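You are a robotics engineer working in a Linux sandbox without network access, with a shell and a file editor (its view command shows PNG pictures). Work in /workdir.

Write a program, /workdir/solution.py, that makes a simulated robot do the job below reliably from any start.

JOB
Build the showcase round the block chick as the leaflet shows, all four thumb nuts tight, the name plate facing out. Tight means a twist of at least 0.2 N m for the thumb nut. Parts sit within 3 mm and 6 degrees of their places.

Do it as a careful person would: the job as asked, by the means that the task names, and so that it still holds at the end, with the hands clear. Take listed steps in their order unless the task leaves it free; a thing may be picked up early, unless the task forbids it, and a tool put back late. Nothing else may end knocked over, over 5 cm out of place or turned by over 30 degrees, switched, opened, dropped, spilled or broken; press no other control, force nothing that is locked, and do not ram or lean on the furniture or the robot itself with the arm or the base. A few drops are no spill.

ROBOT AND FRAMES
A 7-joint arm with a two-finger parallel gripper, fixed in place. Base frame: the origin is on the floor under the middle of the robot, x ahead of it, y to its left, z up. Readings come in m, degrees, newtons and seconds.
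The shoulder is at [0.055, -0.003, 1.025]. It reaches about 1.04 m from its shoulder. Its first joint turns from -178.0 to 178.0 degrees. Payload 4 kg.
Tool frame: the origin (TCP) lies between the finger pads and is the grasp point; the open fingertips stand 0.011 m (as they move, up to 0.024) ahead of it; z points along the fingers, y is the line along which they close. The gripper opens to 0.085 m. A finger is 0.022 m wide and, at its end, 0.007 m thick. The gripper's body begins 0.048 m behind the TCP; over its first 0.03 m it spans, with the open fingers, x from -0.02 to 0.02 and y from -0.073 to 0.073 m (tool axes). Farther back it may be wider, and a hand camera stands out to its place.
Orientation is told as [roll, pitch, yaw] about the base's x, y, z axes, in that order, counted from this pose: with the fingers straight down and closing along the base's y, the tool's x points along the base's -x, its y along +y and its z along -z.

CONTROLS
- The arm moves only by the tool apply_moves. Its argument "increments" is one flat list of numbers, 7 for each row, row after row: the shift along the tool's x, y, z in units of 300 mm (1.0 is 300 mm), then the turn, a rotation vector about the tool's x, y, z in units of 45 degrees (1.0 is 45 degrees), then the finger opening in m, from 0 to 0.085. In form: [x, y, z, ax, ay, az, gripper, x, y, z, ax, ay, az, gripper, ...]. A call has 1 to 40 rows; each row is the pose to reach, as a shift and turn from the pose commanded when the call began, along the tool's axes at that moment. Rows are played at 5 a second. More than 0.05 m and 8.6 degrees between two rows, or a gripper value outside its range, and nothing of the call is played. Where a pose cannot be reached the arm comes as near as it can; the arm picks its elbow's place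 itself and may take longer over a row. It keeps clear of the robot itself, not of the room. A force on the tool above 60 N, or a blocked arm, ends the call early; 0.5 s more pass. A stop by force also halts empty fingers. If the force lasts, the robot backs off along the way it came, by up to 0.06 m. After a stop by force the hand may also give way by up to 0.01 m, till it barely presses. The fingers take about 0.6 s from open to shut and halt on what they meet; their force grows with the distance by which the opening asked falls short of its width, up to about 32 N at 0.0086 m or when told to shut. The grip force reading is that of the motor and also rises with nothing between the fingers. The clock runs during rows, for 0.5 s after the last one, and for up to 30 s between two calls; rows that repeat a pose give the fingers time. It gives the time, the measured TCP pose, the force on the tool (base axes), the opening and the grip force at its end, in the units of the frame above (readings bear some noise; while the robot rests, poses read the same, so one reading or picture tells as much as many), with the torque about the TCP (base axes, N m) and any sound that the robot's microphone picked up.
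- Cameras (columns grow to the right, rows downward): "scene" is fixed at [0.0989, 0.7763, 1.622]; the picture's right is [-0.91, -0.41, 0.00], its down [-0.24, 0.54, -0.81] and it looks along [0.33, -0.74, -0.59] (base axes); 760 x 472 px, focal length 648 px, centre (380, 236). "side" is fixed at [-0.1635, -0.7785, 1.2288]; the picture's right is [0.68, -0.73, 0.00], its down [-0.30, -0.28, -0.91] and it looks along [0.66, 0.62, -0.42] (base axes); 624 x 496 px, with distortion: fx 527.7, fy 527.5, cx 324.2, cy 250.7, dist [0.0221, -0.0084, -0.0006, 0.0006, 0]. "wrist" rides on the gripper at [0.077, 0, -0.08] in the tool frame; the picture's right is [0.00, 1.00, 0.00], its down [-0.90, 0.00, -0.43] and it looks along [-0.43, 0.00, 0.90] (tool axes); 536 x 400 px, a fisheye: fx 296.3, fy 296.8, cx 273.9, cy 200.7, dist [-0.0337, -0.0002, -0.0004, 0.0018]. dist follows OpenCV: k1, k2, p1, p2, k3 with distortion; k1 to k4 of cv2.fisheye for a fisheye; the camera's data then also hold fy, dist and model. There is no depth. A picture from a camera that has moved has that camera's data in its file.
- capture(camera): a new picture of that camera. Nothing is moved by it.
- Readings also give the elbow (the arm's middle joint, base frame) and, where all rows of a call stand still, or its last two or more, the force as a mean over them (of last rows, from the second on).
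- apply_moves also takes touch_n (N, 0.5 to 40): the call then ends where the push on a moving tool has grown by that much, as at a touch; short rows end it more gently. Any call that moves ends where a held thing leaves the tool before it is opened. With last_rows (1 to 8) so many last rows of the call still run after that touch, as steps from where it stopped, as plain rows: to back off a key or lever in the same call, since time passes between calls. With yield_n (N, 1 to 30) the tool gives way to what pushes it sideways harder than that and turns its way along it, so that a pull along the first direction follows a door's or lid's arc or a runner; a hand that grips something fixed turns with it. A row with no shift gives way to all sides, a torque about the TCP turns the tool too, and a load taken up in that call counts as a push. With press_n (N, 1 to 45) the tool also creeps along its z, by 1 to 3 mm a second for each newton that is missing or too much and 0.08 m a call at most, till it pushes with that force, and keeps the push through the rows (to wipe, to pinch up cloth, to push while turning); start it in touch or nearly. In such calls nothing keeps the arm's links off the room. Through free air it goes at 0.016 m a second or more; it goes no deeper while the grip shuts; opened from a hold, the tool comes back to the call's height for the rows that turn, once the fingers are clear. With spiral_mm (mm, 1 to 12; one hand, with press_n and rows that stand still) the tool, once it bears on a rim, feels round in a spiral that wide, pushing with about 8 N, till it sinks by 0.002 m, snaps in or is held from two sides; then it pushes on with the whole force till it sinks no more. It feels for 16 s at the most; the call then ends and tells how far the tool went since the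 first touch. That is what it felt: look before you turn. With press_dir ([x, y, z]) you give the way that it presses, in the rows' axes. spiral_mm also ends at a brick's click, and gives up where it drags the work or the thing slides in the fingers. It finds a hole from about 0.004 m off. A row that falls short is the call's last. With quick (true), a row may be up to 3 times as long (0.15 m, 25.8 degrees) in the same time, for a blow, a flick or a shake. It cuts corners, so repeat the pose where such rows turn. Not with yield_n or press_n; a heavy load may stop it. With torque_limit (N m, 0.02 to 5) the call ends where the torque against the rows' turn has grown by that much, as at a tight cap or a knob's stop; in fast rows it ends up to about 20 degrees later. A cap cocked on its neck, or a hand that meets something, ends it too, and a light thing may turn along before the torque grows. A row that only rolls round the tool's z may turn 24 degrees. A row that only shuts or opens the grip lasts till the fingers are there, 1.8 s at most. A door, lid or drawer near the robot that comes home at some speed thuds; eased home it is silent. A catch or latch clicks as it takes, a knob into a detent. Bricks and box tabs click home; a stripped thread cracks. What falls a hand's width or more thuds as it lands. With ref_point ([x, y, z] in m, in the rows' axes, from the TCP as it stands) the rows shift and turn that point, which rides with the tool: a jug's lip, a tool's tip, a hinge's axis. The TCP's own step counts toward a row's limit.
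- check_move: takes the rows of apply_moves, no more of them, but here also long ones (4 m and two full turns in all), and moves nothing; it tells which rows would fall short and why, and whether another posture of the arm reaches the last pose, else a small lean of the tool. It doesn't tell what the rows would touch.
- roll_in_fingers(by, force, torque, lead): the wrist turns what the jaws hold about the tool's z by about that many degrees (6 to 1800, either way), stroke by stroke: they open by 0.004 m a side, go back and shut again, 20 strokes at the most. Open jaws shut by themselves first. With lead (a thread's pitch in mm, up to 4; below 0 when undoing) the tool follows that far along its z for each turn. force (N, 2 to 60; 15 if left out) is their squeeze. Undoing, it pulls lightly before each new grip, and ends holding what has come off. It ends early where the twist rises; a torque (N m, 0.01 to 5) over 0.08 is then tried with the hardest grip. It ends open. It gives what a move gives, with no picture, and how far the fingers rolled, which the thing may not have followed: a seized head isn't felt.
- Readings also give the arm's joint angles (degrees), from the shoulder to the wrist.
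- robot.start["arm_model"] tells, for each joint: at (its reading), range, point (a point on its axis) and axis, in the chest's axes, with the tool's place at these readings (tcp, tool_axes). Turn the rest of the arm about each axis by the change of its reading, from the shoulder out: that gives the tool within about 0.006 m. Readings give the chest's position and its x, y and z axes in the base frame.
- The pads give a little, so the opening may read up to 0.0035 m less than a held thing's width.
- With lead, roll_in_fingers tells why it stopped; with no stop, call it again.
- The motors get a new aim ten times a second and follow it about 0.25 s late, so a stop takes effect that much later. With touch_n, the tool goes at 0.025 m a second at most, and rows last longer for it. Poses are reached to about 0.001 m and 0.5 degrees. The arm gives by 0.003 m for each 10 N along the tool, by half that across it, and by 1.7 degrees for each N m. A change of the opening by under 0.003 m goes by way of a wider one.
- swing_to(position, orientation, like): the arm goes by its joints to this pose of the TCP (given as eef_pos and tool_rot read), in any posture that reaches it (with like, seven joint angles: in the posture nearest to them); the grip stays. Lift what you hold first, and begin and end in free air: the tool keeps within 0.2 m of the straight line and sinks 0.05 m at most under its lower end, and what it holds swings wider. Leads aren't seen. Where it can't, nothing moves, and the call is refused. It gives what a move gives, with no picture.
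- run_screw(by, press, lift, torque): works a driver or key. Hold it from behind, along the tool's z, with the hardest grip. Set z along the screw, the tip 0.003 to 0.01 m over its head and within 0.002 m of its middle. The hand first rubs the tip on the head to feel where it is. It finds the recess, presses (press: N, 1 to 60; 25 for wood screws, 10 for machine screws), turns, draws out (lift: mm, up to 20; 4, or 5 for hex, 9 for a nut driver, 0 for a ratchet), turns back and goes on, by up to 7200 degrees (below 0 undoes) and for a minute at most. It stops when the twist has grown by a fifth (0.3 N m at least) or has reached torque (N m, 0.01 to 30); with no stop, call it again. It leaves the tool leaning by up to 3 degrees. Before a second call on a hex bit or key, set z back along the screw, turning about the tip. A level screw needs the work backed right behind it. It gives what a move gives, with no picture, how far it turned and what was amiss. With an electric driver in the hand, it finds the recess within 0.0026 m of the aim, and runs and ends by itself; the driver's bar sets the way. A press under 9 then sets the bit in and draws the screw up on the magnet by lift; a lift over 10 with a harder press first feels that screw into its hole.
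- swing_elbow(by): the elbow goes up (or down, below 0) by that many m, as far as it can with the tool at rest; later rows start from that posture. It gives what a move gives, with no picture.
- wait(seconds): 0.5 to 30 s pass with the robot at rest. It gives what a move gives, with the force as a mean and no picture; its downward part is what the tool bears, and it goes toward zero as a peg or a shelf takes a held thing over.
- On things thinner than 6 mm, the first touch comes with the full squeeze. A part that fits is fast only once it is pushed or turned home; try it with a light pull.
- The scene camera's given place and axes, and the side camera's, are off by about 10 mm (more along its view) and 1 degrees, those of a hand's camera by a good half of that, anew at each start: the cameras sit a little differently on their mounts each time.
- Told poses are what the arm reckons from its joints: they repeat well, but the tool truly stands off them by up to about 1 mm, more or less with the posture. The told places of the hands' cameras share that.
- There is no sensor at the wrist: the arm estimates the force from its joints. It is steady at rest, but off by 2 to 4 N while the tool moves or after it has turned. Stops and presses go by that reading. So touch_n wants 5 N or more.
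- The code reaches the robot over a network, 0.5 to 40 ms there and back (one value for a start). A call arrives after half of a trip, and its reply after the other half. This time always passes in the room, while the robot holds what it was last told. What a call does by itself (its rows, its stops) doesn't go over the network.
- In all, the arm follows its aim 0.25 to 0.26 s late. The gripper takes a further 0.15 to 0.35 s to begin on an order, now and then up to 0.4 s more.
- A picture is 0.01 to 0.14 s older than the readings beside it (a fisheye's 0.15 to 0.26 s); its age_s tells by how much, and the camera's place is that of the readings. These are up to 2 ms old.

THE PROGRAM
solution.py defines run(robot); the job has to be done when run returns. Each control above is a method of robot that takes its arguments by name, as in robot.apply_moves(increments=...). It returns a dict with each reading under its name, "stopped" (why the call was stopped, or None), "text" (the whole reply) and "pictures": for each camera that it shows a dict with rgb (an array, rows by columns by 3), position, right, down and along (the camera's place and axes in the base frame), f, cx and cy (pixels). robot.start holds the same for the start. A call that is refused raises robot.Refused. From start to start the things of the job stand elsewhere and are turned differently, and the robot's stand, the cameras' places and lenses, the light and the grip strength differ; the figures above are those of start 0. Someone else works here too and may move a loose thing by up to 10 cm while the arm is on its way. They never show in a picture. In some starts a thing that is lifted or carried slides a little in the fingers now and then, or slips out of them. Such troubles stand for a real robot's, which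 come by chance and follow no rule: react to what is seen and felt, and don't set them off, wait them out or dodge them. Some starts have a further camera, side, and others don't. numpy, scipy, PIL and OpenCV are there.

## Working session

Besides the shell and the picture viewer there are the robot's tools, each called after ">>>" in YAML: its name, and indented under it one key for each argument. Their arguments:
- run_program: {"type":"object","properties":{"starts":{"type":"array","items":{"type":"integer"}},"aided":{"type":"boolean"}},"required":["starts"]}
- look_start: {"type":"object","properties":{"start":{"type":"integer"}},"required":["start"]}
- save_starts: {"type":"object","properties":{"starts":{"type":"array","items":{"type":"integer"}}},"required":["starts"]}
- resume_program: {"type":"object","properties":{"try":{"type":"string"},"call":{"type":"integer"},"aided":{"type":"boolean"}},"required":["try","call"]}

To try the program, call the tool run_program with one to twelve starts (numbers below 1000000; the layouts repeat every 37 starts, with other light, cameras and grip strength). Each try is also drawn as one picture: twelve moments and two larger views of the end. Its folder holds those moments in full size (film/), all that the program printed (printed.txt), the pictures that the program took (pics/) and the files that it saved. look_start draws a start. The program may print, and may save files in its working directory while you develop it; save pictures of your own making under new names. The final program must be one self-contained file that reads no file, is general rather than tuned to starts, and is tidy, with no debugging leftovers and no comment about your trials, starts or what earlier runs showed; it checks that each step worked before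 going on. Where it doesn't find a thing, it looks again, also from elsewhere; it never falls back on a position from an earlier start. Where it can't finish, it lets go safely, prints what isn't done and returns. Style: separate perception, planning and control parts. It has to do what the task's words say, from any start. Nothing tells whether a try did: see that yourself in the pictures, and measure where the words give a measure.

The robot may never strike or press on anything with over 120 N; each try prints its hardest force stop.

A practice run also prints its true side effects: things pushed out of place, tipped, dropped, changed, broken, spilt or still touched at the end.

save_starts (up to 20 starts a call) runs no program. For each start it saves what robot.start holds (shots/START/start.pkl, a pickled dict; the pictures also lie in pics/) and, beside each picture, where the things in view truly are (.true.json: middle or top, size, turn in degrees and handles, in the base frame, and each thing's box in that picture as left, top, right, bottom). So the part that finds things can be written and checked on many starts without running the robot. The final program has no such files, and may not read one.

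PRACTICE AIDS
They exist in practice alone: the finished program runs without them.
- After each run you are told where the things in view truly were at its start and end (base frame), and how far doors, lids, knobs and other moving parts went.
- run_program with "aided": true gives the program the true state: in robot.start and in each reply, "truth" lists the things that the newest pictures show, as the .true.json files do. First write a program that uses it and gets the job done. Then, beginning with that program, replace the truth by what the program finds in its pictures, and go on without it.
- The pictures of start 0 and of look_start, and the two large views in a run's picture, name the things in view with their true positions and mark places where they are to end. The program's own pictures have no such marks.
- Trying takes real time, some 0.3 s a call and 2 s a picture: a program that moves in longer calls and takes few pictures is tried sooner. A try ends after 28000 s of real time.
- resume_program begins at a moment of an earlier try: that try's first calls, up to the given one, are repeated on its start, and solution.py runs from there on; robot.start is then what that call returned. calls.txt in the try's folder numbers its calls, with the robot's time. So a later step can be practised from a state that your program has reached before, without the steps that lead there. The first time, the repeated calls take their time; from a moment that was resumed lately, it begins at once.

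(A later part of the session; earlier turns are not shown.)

```bash
cd /workdir; cat src/30_perception.py
```

```text
# ======================================================================== perception

MAT_COLOUR = np.array([84.0, 106.0, 132.0])
NOMINAL_MAT_HEIGHT = 0.75

# Expected errors of a pose: its shift along (m) and its turn about (degrees) the three axes.
FLAT = (0.01, 0.01, 1e-5, 1e-3, 1e-3, 10)
LOOSE = (0.01, 0.01, 0.005, 15, 15, 15)
NEARLY_FLAT = (0.01, 0.01, 0.001, 0.7, 0.7, 10)


class Part:
    def __init__(self, shape, place):
        self.shape, self.pose = shape, place
        self.placed = self.held = False
        self.quality, self.edges_seen = 0.0, 0

    @property
    def position(self):
        return self.pose[:3, 3]

    @property
    def middle(self):
        return carry(self.pose, self.shape.height / 2 * UP)

    @property
    def recognised(self):
        return self.quality >= self.shape.agreement


class Camera:
    """What all pictures of the wrist camera share: the error of its mount and its colour balance."""

    def __init__(self):
        self.mount = np.eye(4)
        self.gains = np.ones(3, np.float32)

    def balance(self, views):
        pixels = np.vstack([view.rgb[view.colour("blue") > 0.9] for view in views])
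        if len(pixels) > 1000:
            self.gains = (MAT_COLOUR / np.median(pixels, 0)).astype(np.float32)
        for view in views:
            view.develop()


class View:
    """A picture of the wrist camera, a fisheye."""

    def __init__(self, picture, camera, opening):
        self.camera, self.rgb = camera, picture["rgb"]
        left, _, right = np.linalg.svd(np.array([picture["right"], picture["down"], picture["along"]], float).T)
        self.told = pose(picture["position"], left @ right)
        self.focal = np.array([picture["f"], picture.get("fy", picture["f"])])
        self.centre = np.array([picture["cx"], picture["cy"]])
        self.distortion = np.array(picture["dist"])
        self.opening = opening
        self.develop()

    @property
    def frame(self):
        return self.told @ self.camera.mount

    def develop(self):
        rgb = np.float32(self.rgb) * self.camera.gains
        self.image = np.dstack([rgb, 400 * (rgb[..., 1] - rgb[..., 2]) / (rgb.sum(2) + 60)])
        self.colours = {}
        self.free = self.clear_of_fingers()

    def clear_of_fingers(self):
        free = np.zeros(self.rgb.shape[:2], np.uint8)
        cv2.circle(free, tuple(int(c) for c in self.centre), 295, 1, -1)
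        axes = np.array([[0, 1, 0], np.cross(CAMERA_AXIS, [0, 1, 0]), CAMERA_AXIS]).T
        tool = self.told @ inverse(pose(CAMERA_PLACE, axes))
        for x0, x1, y0, y1, z0, z1 in hand_boxes(self.opening)[:4]:
            for side in (-1, 1):
                corners = [(x, side * y, z) for x in (x0, x1) for y in (y0, y1) for z in (z0, z1)]
                cv2.fillConvexPoly(free, cv2.convexHull(self.project(carry(tool, corners)).astype(np.int32)), 0)
        return cv2.erode(free, np.ones((7, 7)), borderValue=0).astype(np.float32)

    def project(self, points):
        local = carry(inverse(self.frame), points)
        radius = np.hypot(local[..., 0], local[..., 1]) + 1e-12
        angle = np.arctan2(radius, local[..., 2])
        bent = angle * np.polyval([*self.distortion[::-1], 1], np.minimum(angle, 1.3) ** 2)
        return self.centre + self.focal * local[..., :2] * (bent / radius)[..., None]

    def colour(self, name):
        """How well each pixel has the named colour, from 0 to 1."""
        if name not in self.colours:
            red, green, blue, _ = cv2.split(cv2.GaussianBlur(self.image, (0, 0), 0.6))
            total = red + green + blue + 20
            redness, yellowness = (red - green) / total, (green - blue) / total
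            grey = ramp(np.hypot(redness + 0.007, yellowness), 0.04, 0.02)
            self.colours[name] = {
                "blue": lambda: ramp(yellowness, -0.025, -0.05) * ramp(redness, 0, -0.025),
                "dark": lambda: grey * ramp(total, 460, 380),
                "white": lambda: grey * ramp(total, 360, 440),
                "brown": lambda: ramp(abs(redness - 0.11), 0.07, 0.045) * ramp(abs(yellowness - 0.09), 0.07, 0.05),
                "gold": lambda: ramp(yellowness, 0.1, 0.14) * ramp(yellowness - redness, 0.03, 0.07),
                "red": lambda: ramp(redness - yellowness, 0.1, 0.2),
                "mint": lambda: ramp(redness, -0.01, -0.025) * ramp(yellowness, -0.03, -0.01) * ramp(total, 460, 580),
            }[name]().astype(np.float32)
        return self.colours[name]


def sample(image, pixels, how=cv2.INTER_LINEAR):
    pixels = np.float32(pixels)
    if pixels.ndim == 2:
        return sample(image, pixels[None], how)[0]
    return cv2.remap(image, pixels[..., 0], pixels[..., 1], how)


def pierced(solids, eye, points, beyond=False):
    """Which of the lines from the eye to the points (or on beyond them) pass through one of the solids."""
    way = (points - eye + 1e-9)[:, None]
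    lower, upper = (solids[:, 0:6:2] - eye) / way, (solids[:, 1:6:2] - eye) / way
    enter, leave = np.minimum(lower, upper).max(2), np.maximum(lower, upper).min(2)
    offset = eye[:2] - (solids[:, 0:4:2] + solids[:, 1:4:2]) / 2
    square = np.sum(way[..., :2] ** 2, 2)
    nearest = -np.sum(way[..., :2] * offset, 2) / square
    spare = nearest ** 2 - (np.sum(offset ** 2, 1) - ((solids[:, 1] - solids[:, 0]) / 2) ** 2) / square
    half = np.where(solids[:, 6] > 0, np.sign(spare) * np.sqrt(abs(spare)), np.inf)
    enter, leave = np.maximum(enter, nearest - half), np.minimum(leave, nearest + half)
    return np.any((enter < leave) & (beyond | (enter < 1)), 1)


def unhidden(view, points, parts):
    eye = view.frame[:3, 3]
    shown = sample(view.free, view.project(points)) > 0.99
    for part in parts:
        if shown.any() and not part.shape.clear:
            back = inverse(part.pose)
            shown[shown] = ~pierced(part.shape.solids, carry(back, eye), carry(back, points[shown]))
    return shown


def visible_edges(view, part, others):
    edges = part.shape.held_edges if part.held else part.shape.edges
    eye = carry(inverse(part.pose), view.frame[:3, 3])
    sight = eye - edges[:, :3]
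    first, second = (np.sum(sight * edges[:, k:k + 3], 1) / np.linalg.norm(sight, axis=1) for k in (3, 6))
    shows = (first * second < 0) | ((first > 0) & (edges[:, 13] > 0))
    edges = edges[shows & (np.hypot(first, second) > 0.25)]
    if len(edges) and part.shape.one_colour:
        edges = edges[~pierced(part.shape.solids, eye, edges[:, :3] + 1.5 * MM * (edges[:, 3:6] + edges[:, 6:9]), True)]
    if len(edges):
        sight = eye - edges[:, :3]
        lifted = edges[:, :3] + 1.5 * MM * sight / np.linalg.norm(sight, axis=1)[:, None] + 0.2 * MM * edges[:, 6:9]
        edges = edges[unhidden(view, carry(part.pose, lifted), {part, *others})]
    return edges


def measure_edges(view, part, others, reach):
    """Seeks the part's edges within reach pixels of where they are expected.

    Gives for each visible sample its point, the pixels that it moves across the edge for each metre
    along the base's axes, and how many pixels off the edge lies (nan where there is none).
    """
    edges = visible_edges(view, part, others)
    if not len(edges):
        return np.zeros((0, 3)), np.zeros((0, 3)), np.zeros(0)
    points, axes = carry(part.pose, edges[:, :3]), part.pose[:3, :3]
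    pixels = view.project(points)
    slopes = np.stack([view.project(points + 1e-5 * step) - pixels for step in np.eye(3)], 2) / 1e-5
    along = np.einsum("nij,nj->ni", slopes, np.cross(edges[:, 3:6], edges[:, 6:9]) @ axes.T)
    along /= np.linalg.norm(along, axis=1)[:, None] + 1e-9
    across = along[:, ::-1] * (-1, 1)
    across *= np.sign(np.einsum("ni,nij,nj->n", across, slopes, edges[:, 6:9] @ axes.T))[:, None]
    steps = np.arange(-reach - 1, reach + 1.01, 0.5)
    line = pixels[:, None] + steps[:, None] * across[:, None]
    profile = sum(sample(view.image, line + k * along[:, None], cv2.INTER_CUBIC) for k in (-1, 0, 1)) / 3
    change, mix, steps = profile[:, :-2] - profile[:, 2:], edges[:, 9:13], steps[1:-1]
    fall = np.where(mix.any(1)[:, None], np.einsum("nsc,nc->ns", change, mix), 0.6 * np.linalg.norm(change, axis=2))
    peaks = (fall[:, 1:-1] >= fall[:, :-2]) & (fall[:, 1:-1] >= fall[:, 2:])
    best = 1 + np.argmax(peaks * fall[:, 1:-1] * np.exp(-0.5 * (steps[1:-1] / reach) ** 2), 1)
    before, peak, after = (fall[np.arange(len(edges)), best + k] for k in (-1, 0, 1))
    offsets = steps[best] + 0.25 * (before - after) / np.minimum(before - 2 * peak + after, -1e-6)
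    found = (peak > 4) & (peak >= before) & (peak >= after)
    return points, np.einsum("ni,nij->nj", across, slopes), np.where(found, offsets, np.nan)


def marks_seen(part, views):
    """How well the part's marks show their colours, from 0 to 1."""
    values = []
    for colour, point in part.shape.marks:
        point = carry(part.pose, np.array([point]) * MM)
        values += [sample(view.colour(colour), view.project(point))[0] for view in views if unhidden(view, point, [part])[0]]
    return sum(values) / (len(values) + 1)


def twist(values):
    return pose(values[:3], Rotation.from_rotvec(values[3:6]).as_matrix())


def robust_solution(jacobian, offsets, weights, spread, so_far, scale):
    step = np.zeros(len(spread))
    for _ in range(5):
        weighted = jacobian.T * weights / (1 + ((offsets - jacobian @ step) / scale) ** 2)
        step = np.linalg.solve(weighted @ jacobian + np.diag(spread ** -2.0), weighted @ offsets - so_far / spread ** 2)
    return step


def fit(parts, views, others=(), errors=FLAT, reaches=(6, 4, 2.5, 2), axes=np.eye(3), calibrate=False):
    """Moves the parts till their edges agree with the pictures, and notes each one's share of edges found.

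    errors hold along the given axes. With calibrate, the camera's mount and the parts' common height are fitted too.
    """
    to_radians = np.array([1, 1, 1, *np.radians([1, 1, 1])])
    shared = np.array([0.005] * 3 + [0.01] * 3 + [0.02]) * (1 if calibrate else 1e-6)
    posture = np.array([5e-4] * 3 + [1e-3] * 3) * (1 if len(views) > 1 else 1e-4)
    spread = np.concatenate([np.tile(errors * to_radians, len(parts)), np.tile(posture, len(views)), shared])
    so_far, first_view = np.zeros(len(spread)), 6 * len(parts)
    for reach in reaches:
        rows, owners = [], []
        for p, part in enumerate(parts):
            for v, view in enumerate(views):
                points, slopes, offsets = measure_edges(view, part, [*parts, *others], reach)
                eye, eye_axes = view.frame[:3, 3], view.frame[:3, :3]
                row = np.zeros((len(points), len(spread) + 2))
                row[:, 6 * p:6 * p + 6] = np.hstack([slopes @ axes, np.cross(points - part.position, slopes) @ axes])
                row[:, -9:-3] = -np.hstack([slopes @ eye_axes, np.cross(points - eye, slopes) @ eye_axes])
                row[:, first_view + 6 * v:first_view + 6 * v + 6] = row[:, -9:-3]
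                row[:, -3], row[:, -2], row[:, -1] = slopes[:, 2], offsets, 4 * min(1, 25 / max(1, len(points)))
                rows.append(row)
                owners += [p] * len(points)
        rows, owners = np.vstack(rows), np.array(owners)
        found = rows[np.isfinite(rows[:, -2])]
        step = robust_solution(found[:, :-2], found[:, -2], found[:, -1], spread, so_far, reach / 4)
        step_of_parts = step[:first_view].reshape(-1, 6)
        so_far[:first_view] += step[:first_view]
        so_far[-7:] += step[-7:]
        agree = np.nan_to_num(abs(rows[:, -2] - rows[:, :-2] @ step), nan=9) < 1
        for p, (part, values) in enumerate(zip(parts, step_of_parts)):
            turn = twist(np.concatenate([axes @ values[:3], axes @ values[3:]]))
            part.pose = pose(part.position + turn[:3, 3] + step[-1] * UP, turn[:3, :3] @ part.pose[:3, :3])
            part.edges_seen = np.sum(owners == p)
            part.quality = agree[owners == p].sum() / max(12, part.edges_seen)
        if calibrate:
            views[0].camera.mount = views[0].camera.mount @ twist(step[-7:-1])


class Map:
    """The table from above: the mean of what the pictures show at a given height over each cell."""

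    def __init__(self, views, frame, half, cell=0.002):
        self.views, self.frame, self.cell = views, frame, cell
        x, y = np.meshgrid(*(np.arange(-h, h, cell) for h in half))
        self.cells = carry(frame, np.stack([x, y, 0 * x], -1))
        self.layers = {}

    def layer(self, colour, height):
        if (colour, height) not in self.layers:
            points, total, weight = self.cells + height * MM * UP, 0, 1e-6
            for view in self.views:
                pixels = view.project(points)
                share = sample(view.free, pixels) / np.sum((points - view.frame[:3, 3]) ** 2, 2)
                total, weight = total + share * sample(view.colour(colour), pixels), weight + share
            self.layers[colour, height] = np.float32(total / weight)
        return self.layers[colour, height]

    def matches(self, shape, count, yaws=None):
        """The poses at which the shape's pattern fits best, with their scores, the best first."""
        half = int((shape.radius + 0.02) / self.cell)
        x, y = np.meshgrid(*[np.arange(-half, half + 1) * self.cell / MM] * 2)
        if yaws is None:
            yaws = np.arange(0, max(1, shape.repeat), np.clip(np.degrees(1.5 * self.cell / shape.radius), 2.5, 15))
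        best, best_yaw = np.full(self.cells.shape[:2], -1.0), np.zeros(self.cells.shape[:2])
        for yaw in yaws:
            cos, sin, score = np.cos(np.radians(yaw)), np.sin(np.radians(yaw)), 0
            for colour, height, weight, region in shape.pattern:
                kernel = np.float32(region(cos * x + sin * y, cos * y - sin * x))
                score = score + cv2.filter2D(self.layer(colour, height), -1, kernel * weight / kernel.sum(),
                                             borderType=cv2.BORDER_CONSTANT)
            best_yaw[score > best] = yaw
            best = np.maximum(best, score)
        found = []
        for _ in range(count):
            cell = np.unravel_index(best.argmax(), best.shape)
            found.append((best[cell], upright(self.cells[cell], yaw_of(self.frame) + best_yaw[cell])))
            best[np.linalg.norm(self.cells - self.cells[cell], axis=2) < 0.022] = -1
        return found


def rough_tray(picture):
    """The tray's pose to within some centimetres, from the blue of its mat in a fixed camera's picture."""
    x, y = np.meshgrid(*[np.arange(-1.1, 1.1, 0.005)] * 2)
    cells = np.stack([x, y, 0 * x + NOMINAL_MAT_HEIGHT], -1)
    local = (cells - picture["position"]) @ np.array([picture["right"], picture["down"], picture["along"]]).T
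    pixels = local[..., :2] / np.maximum(local[..., 2:], 1e-3) * picture["f"] + (picture["cx"], picture["cy"])
    red, green, blue = cv2.split(sample(cv2.GaussianBlur(np.float32(picture["rgb"]), (0, 0), 1), pixels))
    total = red + green + blue + 30
    mat = cells[((blue - red) / total > 0.09) & ((blue - green) / total > 0.03)]
    options = []
    for yaw in np.arange(0, 180, 1.5):
        turned = carry(about("z", -yaw), mat)
        counts = np.histogram2d(turned[:, 0], turned[:, 1], bins=320, range=[(-1.6, 1.6)] * 2)[0]
        size = (TRAY_HALF[1] // 5 - 1, TRAY_HALF[0] // 5)
        cover = cv2.GaussianBlur(cv2.boxFilter(np.float32(counts), -1, size, normalize=False), (0, 0), 1.5)
        middle = np.array(np.unravel_index(cover.argmax(), cover.shape)) * 0.01 - 1.595
        options.append((cover.max(), about("z", yaw) @ pose((*middle, NOMINAL_MAT_HEIGHT))))
    tray = max(options, key=lambda option: option[0])[1]
    return tray if tray[:2, 1] @ tray[:2, 3] > 0 else tray @ about("z", 180)
```

```bash
cd /workdir; cat src/35_scene.py; cat dev/mini.py; cat tmp/lib.py; cat tmp/t7.py
```

```text
class Scene:
    """What is known of the table: the tray, its holders and the parts."""

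    KIT = ((BASE, 1), (LID, 1), (TURNTABLE, 1), (POST, 4), (PANE, 4), (BEARING, 1), (CHICK, 1), (PLATE, 1), (NUT, 4))

    def __init__(self, tray):
        self.tray = Part(TRAY, tray)
        self.camera = Camera()
        self.calibrated = False
        self.parts, self.holders = [], []

    @property
    def base(self):
        return self.all(BASE)[0]

    @property
    def things(self):
        return [self.tray, *self.holders, *self.parts]

    def all(self, shape):
        return [part for part in self.parts if part.shape is shape]

    def missing(self):
        return [shape for shape, count in self.KIT if len(self.all(shape)) < count]

    def outside(self, points):
        """How far the points lie outside the mat (below 0: inside)."""
        local = carry(inverse(self.tray.pose), points)[..., :2]
        return np.max(abs(local) - np.array(TRAY_HALF) * MM, -1)

    def ground(self, points):
        return self.tray.position[2] - MAT_OVER_TABLE * MM * (self.outside(points) > 2 * MM)

    def chart(self, views, cell=0.002):
        return Map(views, self.tray.pose, np.array(TRAY_HALF) * MM + 0.14, cell)

    def calibrate(self, views):
        """Finds the tray, and the camera's mount and the mat's height from the big flat parts."""
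        self.camera.balance(views)
        chart = Map(views, self.tray.pose, (0.62, 0.38), 0.004)
        self.tray.pose = chart.matches(TRAY, 1, np.arange(-15, 15.1, 1.5))[0][1]
        lid, turntable, base = (Part(shape, chart.matches(shape, 1)[0][1]) for shape in (LID, TURNTABLE, BASE))
        fit([lid, turntable, base], views, reaches=(12, 9, 6, 4, 3, 2), calibrate=True)
        for view in views:
            view.develop()
        self.tray.pose = pose([*self.tray.position[:2], lid.position[2]], self.tray.pose[:3, :3])
        fit([self.tray], views, [lid, turntable, base])
        self.calibrated = self.tray.recognised and sum(part.recognised for part in (lid, turntable, base)) >= 2

    def take_stock(self, views):
        """Finds the parts that are still missing."""
        coarse, fine = self.chart(views, 0.004), self.chart(views)
        for shape, count in self.KIT:
            if len(self.all(shape)) < count:
                self.parts += self.find(shape, count - len(self.all(shape)), coarse if shape.radius > 0.07 else fine)

    def recalibrate(self, views):
        level = [part for part in self.parts if part.shape not in (NUT, CHICK, PLATE) and self.lies_flat(part)]
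        before = level[0].position[2]
        fit(level, views, self.things, reaches=(3, 2, 2), calibrate=True)
        self.tray.pose = raised(self.tray.pose, level[0].position[2] - before)
        for part in self.parts:
            if part not in level:
                part.pose = raised(part.pose, level[0].position[2] - before)
                fit([part], views, self.things, reaches=(3, 2))

    def add_holders(self):
        self.holders = [Part(HOLDERS[part.shape], part.pose) for part in self.parts if part.shape in HOLDERS]

    def lies_flat(self, part):
        return tilt_of(part.pose) < 0.3 and abs(part.position[2] - self.tray.position[2]) < 0.5 * MM

    def find(self, shape, count, chart, but=None):
        """Up to count parts of this shape that are not among the known ones; but is the one being sought anew."""
        found = []
        for score, place in chart.matches(shape, count + 7):
            if len(found) == count or score < 0.12:
                break
            known = [part for part in self.parts + found if part is not but]
            if any(self.overlap(Part(shape, place), other) for other in known):
                continue
            turns = (0, 90, 180, 270) if shape in (BASE, CHICK) else (0, 22, 45, 67) if shape is POST else (0,)
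            part = self.settle(shape, [place @ about("z", turn) for turn in turns], chart.views, but)
            if part.recognised and not any(self.overlap(part, other) for other in known):
                found.append(part)
        return found

    @staticmethod
    def overlap(part, other):
        """Whether a find is only another sight of a known part."""
        if other.held:
            return False
        local = carry(inverse(other.pose), part.middle)
        bounds = other.shape.solids[:, :4]
        inside = np.all((local[:2] > bounds[:, ::2].min(0) - 5 * MM) & (local[:2] < bounds[:, 1::2].max(0) + 5 * MM))
        return inside and (other.shape is part.shape or other.shape is not BASE or part.shape is not BASE)

    def settle(self, shape, starts, views, but=None):
        """The best fit from these starts: standing on the ground, or tipped where that agrees better."""
        others = [thing for thing in self.things if thing is not but]

        def tried(place, errors, reaches):
            part = Part(shape, place)
            fit([part], views, others, errors, reaches)
            return part

        def merit(part):
            return part.quality + 0.4 * marks_seen(part, views)

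        middle = pose(shape.height / 2 * UP)
        views = [view for view in views if shape.radius > 0.07 or unhidden(view, (starts[0] @ middle)[None, :3, 3], [])[0]] or views
        flat = max((tried(upright([*place[:2, 3], self.ground(place[:3, 3])], yaw_of(place)), FLAT, (6, 4, 2.5, 2))
                    for place in starts), key=merit)
        if len(views) < 2 or shape in (*HOLDERS, LID):
            return flat
        if shape is BASE:
            tipped = tried(flat.pose, NEARLY_FLAT, (4, 3, 2))
            return tipped if tilt_of(tipped.pose) > 0.5 and tipped.quality > flat.quality + 0.02 else flat
        if flat.quality > shape.agreement + 0.2 and not self.on_rim(flat):
            return flat
        tips = [np.eye(4)] + [about(axis, angle) for axis in "xy" for angle in (-30, 30)]
        starts = [flat.pose @ about("z", turn) @ middle @ tip @ inverse(middle)
                  for turn in ((0, 90, 180, 270) if shape.repeat else (0,)) for tip in tips]
        rough = sorted((tried(place, LOOSE, (8, 5, 3)) for place in starts), key=merit)
        tipped = max((tried(part.pose, LOOSE, (4, 2.5, 2, 2)) for part in rough[-3:]), key=merit)
        return tipped if tilt_of(tipped.pose) > 5 and merit(tipped) > merit(flat) + 0.04 else flat

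    def on_rim(self, part):
        return abs(self.outside(part.position) - 2 * MM) < part.shape.radius + 2 * MM

    def confirm(self, part, view):
        """Fits a loose part to a new picture; False if it isn't where it was."""
        trial = Part(part.shape, part.pose)
        fit([trial], [view], [thing for thing in self.things if thing is not part], reaches=(8, 5, 3, 2, 2))
        if not trial.recognised or distance(trial.pose, part.pose) > 6 * MM:
            return False
        part.pose = trial.pose
        return True

    def move_base(self, place):
        change = place @ inverse(self.base.pose)
        for part in self.parts:
            if part.placed or part.shape is BASE:
                part.pose = change @ part.pose

    def confirm_base(self, view):
        """Fits the base, and what stands on it, to a new picture; False if it isn't where it was."""
        trial = Part(BASE, self.base.pose)
        fit([trial], [view], [thing for thing in self.things if thing is not self.base], (3e-3, 3e-3, 1e-5, 1e-3, 1e-3, 2))
        if not trial.recognised:
            return False
        self.move_base(trial.pose)
        for part in self.parts:
            if part.placed and part.shape in (TURNTABLE, POST, LID):
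                self.nudge(part, view)
        return True

    def nudge(self, part, view):
        """Lets a part whose place is nearly known follow a picture, if that shows it well."""
        trial = Part(part.shape, part.pose)
        fit([trial], [view], [thing for thing in self.things if thing is not part], (5e-4, 5e-4, 1e-5, 1e-3, 1e-3, 1), (3, 2, 2))
        if trial.recognised:
            part.pose = trial.pose

    def see_in_hand(self, part, view, tool):
        """Fits a held part, which may have slid or turned between the pads; False if it can't be made out."""
        others = [thing for thing in self.things if thing is not part]
        trials = []
        for errors, reaches, start in (((5e-4, 2e-4, 3e-4, 0.2, 0.3, 0.5), (3, 2, 2), part.pose),
                                       *(((4e-3, 2e-4, 4e-3, 0.5, 5, 1), (12, 8, 5, 3, 2, 2), raised(part.pose, -drop))
                                         for drop in (0, 4 * MM, 9 * MM))):
            trials.append(Part(part.shape, start))
            trials[-1].held = True
            fit(trials[-1:], [view], others, errors, reaches, tool[:3, :3])
        slid = max(trials[1:], key=lambda trial: trial.quality)
        best = slid if slid.quality > trials[0].quality + 0.15 else trials[0]
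        if best.quality > 0.4:
            part.pose = best.pose
        return best.quality > 0.4
import numpy as np, cv2, pickle, time
from scipy.spatial.transform import Rotation as Rot
R0=np.diag([-1.,1,-1])
def rot_of(rpy): return Rot.from_euler('xyz',rpy,degrees=True).as_matrix()@R0
def rpy_of(R): return Rot.from_matrix(R@R0).as_euler('xyz',degrees=True)
def down(yaw,lean=0): return rot_of([0,0,yaw])@Rot.from_euler('y',lean,degrees=True).as_matrix()
def wrap(a): return (a+180)%360-180
CAM=np.array([0.077,0,-0.08]); CA=np.array([[0,1,0],[-0.9026,0,-0.4304],[-0.4304,0,0.9026]])
S=np.array([0.06,0,1.0248]);L1,L2,LW=0.4208,0.3145,0.3095
def ik(p,R):
    w=p-R[:,2]*LW-S; d=np.linalg.norm(w); az=np.arctan2(w[1],w[0])
    c=np.clip((d*d-L1*L1-L2*L2)/(2*L1*L2),-1,1); j4=np.arccos(c)
    j2=np.arctan2(np.hypot(w[0],w[1]),w[2])-np.arctan2(L2*np.sin(j4),L1+L2*c)
    F=Rot.from_euler('ZY',[az,j2+j4]).as_matrix()
    a,b,c=Rot.from_matrix(F.T@R).as_euler('ZYZ',degrees=True)
    return np.array([np.degrees(az),np.degrees(j2),0,np.degrees(j4),-a,b,wrap(-c-180)]),d
class Arm:
    def __init__(s,robot):
        s.r=robot; s.last=robot.start; s.g=0.085 if robot.start['opening']>0.08 else 0.0; s.sync()
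    def sync(s):
        s.p=np.array(s.last['eef_pos'],float); s.R=rot_of(s.last['tool_rot']); s.f=np.array(s.last['contact_force'])
    def take(s,r): s.last=r; s.sync(); return r
    def rows(s,way,step=0.045,ang=8):
        out=[];p,R=s.p,s.R
        for w in way:
            q,Q=np.array(w[0],float),w[1]; g=w[2] if len(w)>2 else s.g
            rv=Rot.from_matrix(R.T@Q).as_rotvec()
            n=max(1,int(np.ceil(max(np.linalg.norm(q-p)/step,np.degrees(np.linalg.norm(rv))/ang))))
            for i in range(1,n+1):
                out.append((p+(q-p)*i/n,R@Rot.from_rotvec(rv*i/n).as_matrix(),g))
            p,R=q,Q
        return out
    def play(s,rows,**kw):
        while rows:
            part,rows=rows[:40],rows[40:]
            inc=[]
            for q,Q,g in part:
                inc+=list(s.R.T@(q-s.p)/0.3)+list(np.degrees(Rot.from_matrix(s.R.T@Q).as_rotvec())/45)+[g]
            s.take(s.r.apply_moves(increments=[float(v) for v in inc],**kw))
            s.aim=part[-1]; s.g=part[-1][2]
            if s.last['stopped']: break
        return s.last
    def go(s,p,R=None,g=None,step=0.045,hold=2,**kw):
        rows=s.rows([(p,s.R if R is None else R,s.g if g is None else g)],step)
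        return s.play(rows+rows[-1:]*hold,**kw)
    def exact(s,p,R=None,**kw):
        R=s.R if R is None else R
        s.go(p,R,**kw)
        for _ in range(2):
            if np.linalg.norm(s.p-p)>0.0003: s.go(p,R)
    def swing(s,p,R):
        q,d=ik(np.array(p),R)
        s.aim=(np.array(p),R)
        return s.take(s.r.swing_to(position=[float(v) for v in p],orientation=[float(v) for v in rpy_of(R)],like=[float(v) for v in q]))
    def grip(s,g,n=1):
        return s.play([(s.p,s.R,g)]*n)
    def err(s):
        return np.round((s.p-s.aim[0])*1000,1), np.round(np.degrees(Rot.from_matrix(s.R@s.aim[1].T).as_rotvec()),2)
    def say(s,tag=''):
        r=s.last
        extra={k:v for k,v in r.items() if k not in('stopped','text','time_s','eef_pos','tool_rot','contact_force','wrist_torque','opening','grasp_force','joint angles','elbow','chest position','chest axes','truth','pictures',"joints allow a turn about the tool's z of")}
        print(tag,r['time_s'],r['eef_pos'],r['tool_rot'],'F',r['contact_force'],'T',r['wrist_torque'],'o',r['opening'],r['grasp_force'],r['stopped'] or '',extra or '')
    def snap(s,name,cam='wrist'):
        r=s.r.capture(camera=cam); r=dict(r); r['arm']={k:v for k,v in s.last.items() if k!='pictures'}
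        pickle.dump(r,open(name+'.pkl','wb')); return r
def campose(target,yaw,tilt,dist):
    """camera looks at target, its axis tilted from the vertical by tilt toward yaw"""
    R=down(yaw,25.5-tilt); look=R@CA[2]
    return np.array(target)-look*dist-R@CAM,R
import glob,json,pickle,time,sys
exec(''.join(open(f).read() for f in sorted(glob.glob('/workdir/src/*.py'))))
np.set_printoptions(precision=2,suppress=True,linewidth=170)
def truth(s): return json.load(open(glob.glob(f'/workdir/shots/{s%37}/pics/*scene*.true.json')[0]))['things']
def start(s): return pickle.load(open(f'/workdir/shots/{s%37}/start.pkl','rb'))
def load(pat,cam):
    V=[]
    for f in sorted(glob.glob(pat)):
        r=pickle.load(open(f,'rb')); p=r['pictures']['wrist']; a=r.get('arm') or p.get('arm') or {'opening':0.085}
        v=View(p,cam,a['opening']); v.arm=a; v.truth=r.get('truth'); v.name=f.split('/')[-1][:-4]; V.append(v)
    return V
def draw(v,parts,others=(),sc=2,half=None):
    im=cv2.resize(np.clip(v.image[...,:3]*(0.6+0.4*v.free[...,None]),0,255).astype(np.uint8)[:,:,::-1],None,fx=sc,fy=sc,interpolation=cv2.INTER_CUBIC); A=[]
    for part in parts:
        P,_,o=measure_edges(v,part,[*parts,*others],2)
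        if not len(P): continue
        uv=(v.project(P)+0.5)*sc-0.5; A.append(uv)
        for p,e in zip(uv,o): cv2.circle(im,(int(p[0]*16),int(p[1]*16)),14,(0,255,0) if abs(e)<1 else (255,0,255),-1,cv2.LINE_AA,4)
    if half:
        c=np.vstack(A).mean(0) if A else np.array([half,half]); im=cv2.getRectSubPix(im,(2*half,2*half),(float(c[0]),float(c[1])))
    return im
def mosaic(ims,cols,f='/workdir/tmp/m.png'):
    ims=list(ims)
    while len(ims)%cols: ims.append(ims[0]*0)
    cv2.imwrite(f,np.vstack([np.hstack(ims[i:i+cols]) for i in range(0,len(ims),cols)]))
def mountstr(c): return str(np.r_[c.mount[:3,3]*1000,Rotation.from_matrix(c.mount[:3,:3]).as_rotvec(degrees=True)])
def persp(v,c,half,n=260,parts=()):
    pos=v.frame[:3,3]; d=c-pos; D=np.linalg.norm(d); d/=D; r=np.cross(d,[0,0,1.]); r/=np.linalg.norm(r); dn=np.cross(d,r)
    g=np.linspace(-half,half,n); X,Y=np.meshgrid(g,g); P=c+X[...,None]*r+Y[...,None]*dn
    im=np.clip(sample(v.image,v.project(P),cv2.INTER_CUBIC)[...,:3],0,255).astype(np.uint8)[:,:,::-1].copy()
    for part in parts:
        Q,_,o=measure_edges(v,part,parts,2); Q=Q-pos; Q=Q*(D/(Q@d))[:,None]
        for x,y,e in zip(Q@r,Q@dn,o): cv2.circle(im,(int((x/half+1)/2*(n-1)*16),int((y/half+1)/2*(n-1)*16)),16,(0,255,0) if abs(e)<1 else (255,0,255),-1,cv2.LINE_AA,4)
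    cv2.putText(im,'az%d el%d d%d'%(np.degrees(np.arctan2(-d[1],-d[0])),np.degrees(np.arcsin(-d[2])),D*1000),(4,14),0,0.5,(255,0,255),1); return im
def zoom(V,c,half,k=6,parts=(),n=260):
    c=np.array(c,float); L=sorted((np.linalg.norm(c-v.frame[:3,3]),i) for i,v in enumerate(V) if sample(v.free,v.project(c[None]))[0]>0.5)
    ims=[persp(V[i],c,half,n,parts) for _,i in L[:k]]
    return ims+[np.zeros((n,n,3),np.uint8)]*(k-len(ims))
NAMES=dict(base=BASE,lid=LID,turntable=TURNTABLE,post=POST,pane=PANE,bearing=BEARING,plate=PLATE,nut=NUT,chick=CHICK)
def trueparts(T):
    out=[]
    for t in T:
        for n,sh in NAMES.items():
            if n in t['name']: p=Part(sh,upright([*t['centre'][:2],t['centre'][2]-sh.height/2],t['yaw'])@pose([0,{'base':0.01,'chick':-0.004}.get(n,0),0])); p.t=t; out.append(p)
    return out
def calibrated(s,pat=None):
    cam=Camera(); V=load(pat or f'/workdir/runs/008_start{s}/v*.pkl',cam); cam.balance(V); parts=trueparts(truth(s))
    big=[p for p in parts if p.shape in(BASE,LID,TURNTABLE)]; fit(big,V,reaches=(12,9,6,4,3,2,2),calibrate=True,errors=(1e-3,1e-3,1e-5,1e-3,1e-3,1))
    return cam,V,parts

def tune(make,par,cases,rounds=3,errors=FLAT):
    """cases: (part, views, others); Gauss-Newton on the dimensions by finite differences of a robust score"""
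    def score(par):
        sh=make(**par); t=[]
        for p,V,O in cases:
            q=Part(sh,p.pose.copy()); fit([q],V,O,errors=errors,reaches=(2.5,2.5))
            t+=[np.exp(-0.5*(np.nan_to_num(measure_edges(v,q,O,2.5)[2],nan=9)/0.6)**2) for v in V]
        return np.concatenate(t).mean()
    best=score(par); print('start',round(best,3))
    for d in (2,1,0.5,0.25)[-rounds:]:
        for k in par:
            for sg in (1,-1):
                while True:
                    t=dict(par); t[k]+=sg*d; s=score(t)
                    if s>best+1e-4: best,par=s,t
                    else: break
    print(round(best,3),par); return par
def near(V,p,k=8):
    return sorted([v for v in V if sample(v.free,v.project(p.position[None]))[0]>0.5],key=lambda v:np.linalg.norm(v.frame[:3,3]-p.position))[:k]
exec(open('tmp/lib.py').read())
def survey(s,pat=None):
    sc=Scene(rough_tray(start(s)['pictures']['scene'])); V=load(pat or f'runs/008_start{s}/v*.pkl',sc.camera)
    t0=time.process_time(); sc.calibrate(V); m0=mountstr(sc.camera); sc.take_stock(V); t1=time.process_time(); sc.recalibrate(V); sc.add_holders()
    print(s,sc.calibrated,'missing',[m.name for m in sc.missing()],m0,mountstr(sc.camera),'z %.1f'%(sc.tray.position[2]*1000),'tq %.2f'%sc.tray.quality,round(t1-t0,1),round(time.process_time()-t1,1))
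    TP=trueparts(truth(s)); o=''
    for p in sc.parts:
        t=min((q for q in TP if q.shape is p.shape),key=lambda q:np.linalg.norm(q.middle-p.middle)); e=(p.middle-t.middle)*1000
        if np.linalg.norm(e)>25: o+=f' | {p.shape.name[:4]} ? {carry(inverse(sc.tray.pose),p.position)*1000} t{tilt_of(p.pose):.0f} q{p.quality:.2f}'; continue
        rep=p.shape.repeat; dy=(yaw_of(p.pose)-t.t['yaw']+rep/2)%rep-rep/2 if rep else 0
        o+=f' | {p.shape.name[:4]} {e[0]:.1f} {e[1]:.1f}'+(f' z{e[2]:.1f}' if abs(e[2])>1.5 else '')+(f' y{dy:.0f}' if abs(dy)>1 else '')+(f' t{tilt_of(p.pose):.1f}/{t.t["tilt"]}' if t.t['tilt'] or tilt_of(p.pose)>0.3 else '')+f' q{p.quality:.2f}'
    print('   ',o); return sc,V
if __name__=='__main__':
    S={}
    for s in (2,8,13,14,15,29,30,35): S[s]=survey(s)[0]
```

```bash
cd /workdir; cat solution.py; ls runs runs/006_start36 runs/008_start2; cat runs/008_start2/solution.py 2>/dev/null | head -60; nproc
```

```text
import numpy as np, cv2, pickle, time
from scipy.spatial.transform import Rotation as Rot
R0=np.diag([-1.,1,-1])
def rot_of(rpy): return Rot.from_euler('xyz',rpy,degrees=True).as_matrix()@R0
def rpy_of(R): return Rot.from_matrix(R@R0).as_euler('xyz',degrees=True)
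def down(yaw,lean=0): return rot_of([0,0,yaw])@Rot.from_euler('y',lean,degrees=True).as_matrix()
def wrap(a): return (a+180)%360-180
CAM=np.array([0.077,0,-0.08]); CA=np.array([[0,1,0],[-0.9026,0,-0.4304],[-0.4304,0,0.9026]])
S=np.array([0.06,0,1.0248]);L1,L2,LW=0.4208,0.3145,0.3095
def ik(p,R):
    w=p-R[:,2]*LW-S; d=np.linalg.norm(w); az=np.arctan2(w[1],w[0])
    c=np.clip((d*d-L1*L1-L2*L2)/(2*L1*L2),-1,1); j4=np.arccos(c)
    j2=np.arctan2(np.hypot(w[0],w[1]),w[2])-np.arctan2(L2*np.sin(j4),L1+L2*c)
    F=Rot.from_euler('ZY',[az,j2+j4]).as_matrix()
    a,b,c=Rot.from_matrix(F.T@R).as_euler('ZYZ',degrees=True)
    return np.array([np.degrees(az),np.degrees(j2),0,np.degrees(j4),-a,b,wrap(-c-180)]),d
class Arm:
    def __init__(s,robot):
        s.r=robot; s.last=robot.start; s.g=0.085 if robot.start['opening']>0.08 else 0.0; s.sync()
    def sync(s):
        s.p=np.array(s.last['eef_pos'],float); s.R=rot_of(s.last['tool_rot']); s.f=np.array(s.last['contact_force'])
    def take(s,r): s.last=r; s.sync(); return r
    def rows(s,way,step=0.045,ang=8):
        out=[];p,R=s.p,s.R
        for w in way:
            q,Q=np.array(w[0],float),w[1]; g=w[2] if len(w)>2 else s.g
            rv=Rot.from_matrix(R.T@Q).as_rotvec()
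            n=max(1,int(np.ceil(max(np.linalg.norm(q-p)/step,np.degrees(np.linalg.norm(rv))/ang))))
            for i in range(1,n+1):
                out.append((p+(q-p)*i/n,R@Rot.from_rotvec(rv*i/n).as_matrix(),g))
            p,R=q,Q
        return out
    def play(s,rows,**kw):
        while rows:
            part,rows=rows[:40],rows[40:]
            inc=[]
            for q,Q,g in part:
                inc+=list(s.R.T@(q-s.p)/0.3)+list(np.degrees(Rot.from_matrix(s.R.T@Q).as_rotvec())/45)+[g]
            s.take(s.r.apply_moves(increments=[float(v) for v in inc],**kw))
            s.aim=part[-1]; s.g=part[-1][2]
            if s.last['stopped']: break
        return s.last
    def go(s,p,R=None,g=None,step=0.045,hold=2,**kw):
        rows=s.rows([(p,s.R if R is None else R,s.g if g is None else g)],step)
        return s.play(rows+rows[-1:]*hold,**kw)
    def exact(s,p,R=None,**kw):
        R=s.R if R is None else R
        s.go(p,R,**kw)
        for _ in range(2):
            if np.linalg.norm(s.p-p)>0.0003: s.go(p,R)
    def swing(s,p,R):
        q,d=ik(np.array(p),R)
        s.aim=(np.array(p),R)
        return s.take(s.r.swing_to(position=[float(v) for v in p],orientation=[float(v) for v in rpy_of(R)],like=[float(v) for v in q]))
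    def grip(s,g,n=1):
        return s.play([(s.p,s.R,g)]*n)
    def err(s):
        return np.round((s.p-s.aim[0])*1000,1), np.round(np.degrees(Rot.from_matrix(s.R@s.aim[1].T).as_rotvec()),2)
    def say(s,tag=''):
        r=s.last
        extra={k:v for k,v in r.items() if k not in('stopped','text','time_s','eef_pos','tool_rot','contact_force','wrist_torque','opening','grasp_force','joint angles','elbow','chest position','chest axes','truth','pictures',"joints allow a turn about the tool's z of")}
        print(tag,r['time_s'],r['eef_pos'],r['tool_rot'],'F',r['contact_force'],'T',r['wrist_torque'],'o',r['opening'],r['grasp_force'],r['stopped'] or '',extra or '')
    def snap(s,name,cam='wrist'):
        r=s.r.capture(camera=cam); r=dict(r); r['arm']={k:v for k,v in s.last.items() if k!='pictures'}
        pickle.dump(r,open(name+'.pkl','wb')); return r
def campose(target,yaw,tilt,dist):
    """camera looks at target, its axis tilted from the vertical by tilt toward yaw"""
    R=down(yaw,25.5-tilt); look=R@CA[2]
    return np.array(target)-look*dist-R@CAM,R
def run(robot):
    np.set_printoptions(precision=2,suppress=True,linewidth=200)
    a=Arm(robot); a.swing([0.45,0.0,1.0],down(180)); p0,R0_=a.p.copy(),a.R.copy()
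    def raw(rows,**kw):
        a.take(robot.apply_moves(increments=[float(v) for r in rows for v in r],**kw))
    def e(p): return np.r_[(a.p-p)*1000,np.degrees(Rot.from_matrix(a.R@R0_.T).as_rotvec())]
    for k in range(6):
        raw([[0.1*i,0.05*i,0.06*i,0,0,0,0.085] for i in (1,2,2)]); e1=e(p0+R0_@np.array([0.06,0.03,0.036]))
        raw([[-0.1*i,-0.05*i,-0.06*i,0,0,0,0.085] for i in (1,2,2)]); print('rel',e1,e(p0))
    for k in range(3):
        raw([[0,0,i*0.002/0.3,0,0,0,0.085] for i in range(1,9)],touch_n=6); e1=e(p0+R0_@np.array([0,0,0.016]))
        raw([[0,0,-0.016/0.3,0,0,0,0.085]]*2); print('down',e1,e(p0))
    for k in range(4):
        raw([[0,0,0,0,0,i*22.5/45*(1 if k%2 else -1)*(1),0.085] for i in range(1,7)]); print('roll',e(p0),a.last['joint angles'],a.last['time_s'])
    raw([[0,0,0,0,0,0,0.085]]*5); print('still',e(p0))
    r=robot.check_move(increments=[1.5,0,0,0,0,0,0.085]); print({k:v for k,v in r.items() if k!='pictures'})
    r=robot.check_move(increments=[0.2,0,0,0,0,0,0.085]); print({k:v for k,v in r.items() if k!='pictures'})
runs:
003_start0
004_start36
005_start36
006_start36
007_start36
008_start13
008_start14
008_start15
008_start2
008_start29
008_start30
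008_start35
008_start8
009_start0

runs/006_start36:
calls.txt
film
film.png
pics
printed.txt
s01_see.pkl
s02_bearing_held0.pkl
s03_bearing_above.pkl
s04_bearing_in.pkl
s05_bearing_done.pkl
s06_see.pkl
s07_turntable_held0.pkl
s08_turntable_above.pkl
s09_turntable_in.pkl
s10_turntable_done.pkl
s11_see.pkl
s12_chick_held0.pkl
s13_chick_above.pkl
s14_chick_in.pkl
s15_chick_done.pkl
s16_see.pkl
s17_post_held0.pkl
s18_post_above.pkl
s19_post_in.pkl
s20_post_done.pkl
s21_see.pkl
s22_post_held0.pkl
s23_post_above.pkl
s24_post_in.pkl
s25_post_done.pkl
s26_see.pkl
s27_post_held0.pkl
s28_post_above.pkl
s29_post_in.pkl
s30_post_done.pkl
s31_see.pkl
s32_post_held0.pkl
s33_post_above.pkl
s34_post_in.pkl
s35_post_done.pkl
s36_see.pkl
s37_pane_held0.pkl
s38_pane_above.pkl
s39_pane_in.pkl
s40_pane_done.pkl
s41_see.pkl
s42_pane_held0.pkl
s43_pane_above.pkl
s44_pane_in.pkl
s45_pane_done.pkl
s46_see.pkl
s47_pane_held0.pkl
s48_pane_above.pkl
s49_pane_in.pkl
s50_pane_done.pkl
s51_see.pkl
s52_pane_held0.pkl
s53_pane_above.pkl
s54_pane_in.pkl
s55_pane_done.pkl
s56_see.pkl
s57_lid_held0.pkl
s58_lid_above.pkl
s59_lid_in.pkl
s60_lid_done.pkl
s61_see.pkl
s62_nut_held.pkl
s63_nut_above.pkl
solution.py

runs/008_start2:
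calls.txt
film
film.png
pics
printed.txt
solution.py
v00.pkl
v01.pkl
v02.pkl
v03.pkl
v04.pkl
v05.pkl
v06.pkl
v07.pkl
v08.pkl
v09.pkl
import numpy as np, cv2, pickle, time
from scipy.spatial.transform import Rotation as Rot
R0=np.diag([-1.,1,-1])
def rot_of(rpy): return Rot.from_euler('xyz',rpy,degrees=True).as_matrix()@R0
def rpy_of(R): return Rot.from_matrix(R@R0).as_euler('xyz',degrees=True)
def down(yaw,lean=0): return rot_of([0,0,yaw])@Rot.from_euler('y',lean,degrees=True).as_matrix()
def wrap(a): return (a+180)%360-180
CAM=np.array([0.077,0,-0.08]); CA=np.array([[0,1,0],[-0.9026,0,-0.4304],[-0.4304,0,0.9026]])
S=np.array([0.06,0,1.0248]);L1,L2,LW=0.4208,0.3145,0.3095
def ik(p,R):
    w=p-R[:,2]*LW-S; d=np.linalg.norm(w); az=np.arctan2(w[1],w[0])
    c=np.clip((d*d-L1*L1-L2*L2)/(2*L1*L2),-1,1); j4=np.arccos(c)
    j2=np.arctan2(np.hypot(w[0],w[1]),w[2])-np.arctan2(L2*np.sin(j4),L1+L2*c)
    F=Rot.from_euler('ZY',[az,j2+j4]).as_matrix()
    a,b,c=Rot.from_matrix(F.T@R).as_euler('ZYZ',degrees=True)
    return np.array([np.degrees(az),np.degrees(j2),0,np.degrees(j4),-a,b,wrap(-c-180)]),d
class Arm:
    def __init__(s,robot):
        s.r=robot; s.last=robot.start; s.g=0.085 if robot.start['opening']>0.08 else 0.0; s.sync()
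    def sync(s):
        s.p=np.array(s.last['eef_pos'],float); s.R=rot_of(s.last['tool_rot']); s.f=np.array(s.last['contact_force'])
    def take(s,r): s.last=r; s.sync(); return r
    def rows(s,way,step=0.045,ang=8):
        out=[];p,R=s.p,s.R
        for w in way:
            q,Q=np.array(w[0],float),w[1]; g=w[2] if len(w)>2 else s.g
            rv=Rot.from_matrix(R.T@Q).as_rotvec()
            n=max(1,int(np.ceil(max(np.linalg.norm(q-p)/step,np.degrees(np.linalg.norm(rv))/ang))))
            for i in range(1,n+1):
                out.append((p+(q-p)*i/n,R@Rot.from_rotvec(rv*i/n).as_matrix(),g))
            p,R=q,Q
        return out
    def play(s,rows,**kw):
        while rows:
            part,rows=rows[:40],rows[40:]
            inc=[]
            for q,Q,g in part:
                inc+=list(s.R.T@(q-s.p)/0.3)+list(np.degrees(Rot.from_matrix(s.R.T@Q).as_rotvec())/45)+[g]
            s.take(s.r.apply_moves(increments=[float(v) for v in inc],**kw))
            s.aim=part[-1]; s.g=part[-1][2]
            if s.last['stopped']: break
        return s.last
    def go(s,p,R=None,g=None,step=0.045,hold=2,**kw):
        rows=s.rows([(p,s.R if R is None else R,s.g if g is None else g)],step)
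        return s.play(rows+rows[-1:]*hold,**kw)
    def exact(s,p,R=None,**kw):
        R=s.R if R is None else R
        s.go(p,R,**kw)
        for _ in range(2):
            if np.linalg.norm(s.p-p)>0.0003: s.go(p,R)
    def swing(s,p,R):
        q,d=ik(np.array(p),R)
        s.aim=(np.array(p),R)
        return s.take(s.r.swing_to(position=[float(v) for v in p],orientation=[float(v) for v in rpy_of(R)],like=[float(v) for v in q]))
    def grip(s,g,n=1):
        return s.play([(s.p,s.R,g)]*n)
    def err(s):
        return np.round((s.p-s.aim[0])*1000,1), np.round(np.degrees(Rot.from_matrix(s.R@s.aim[1].T).as_rotvec()),2)
    def say(s,tag=''):
        r=s.last
2
```

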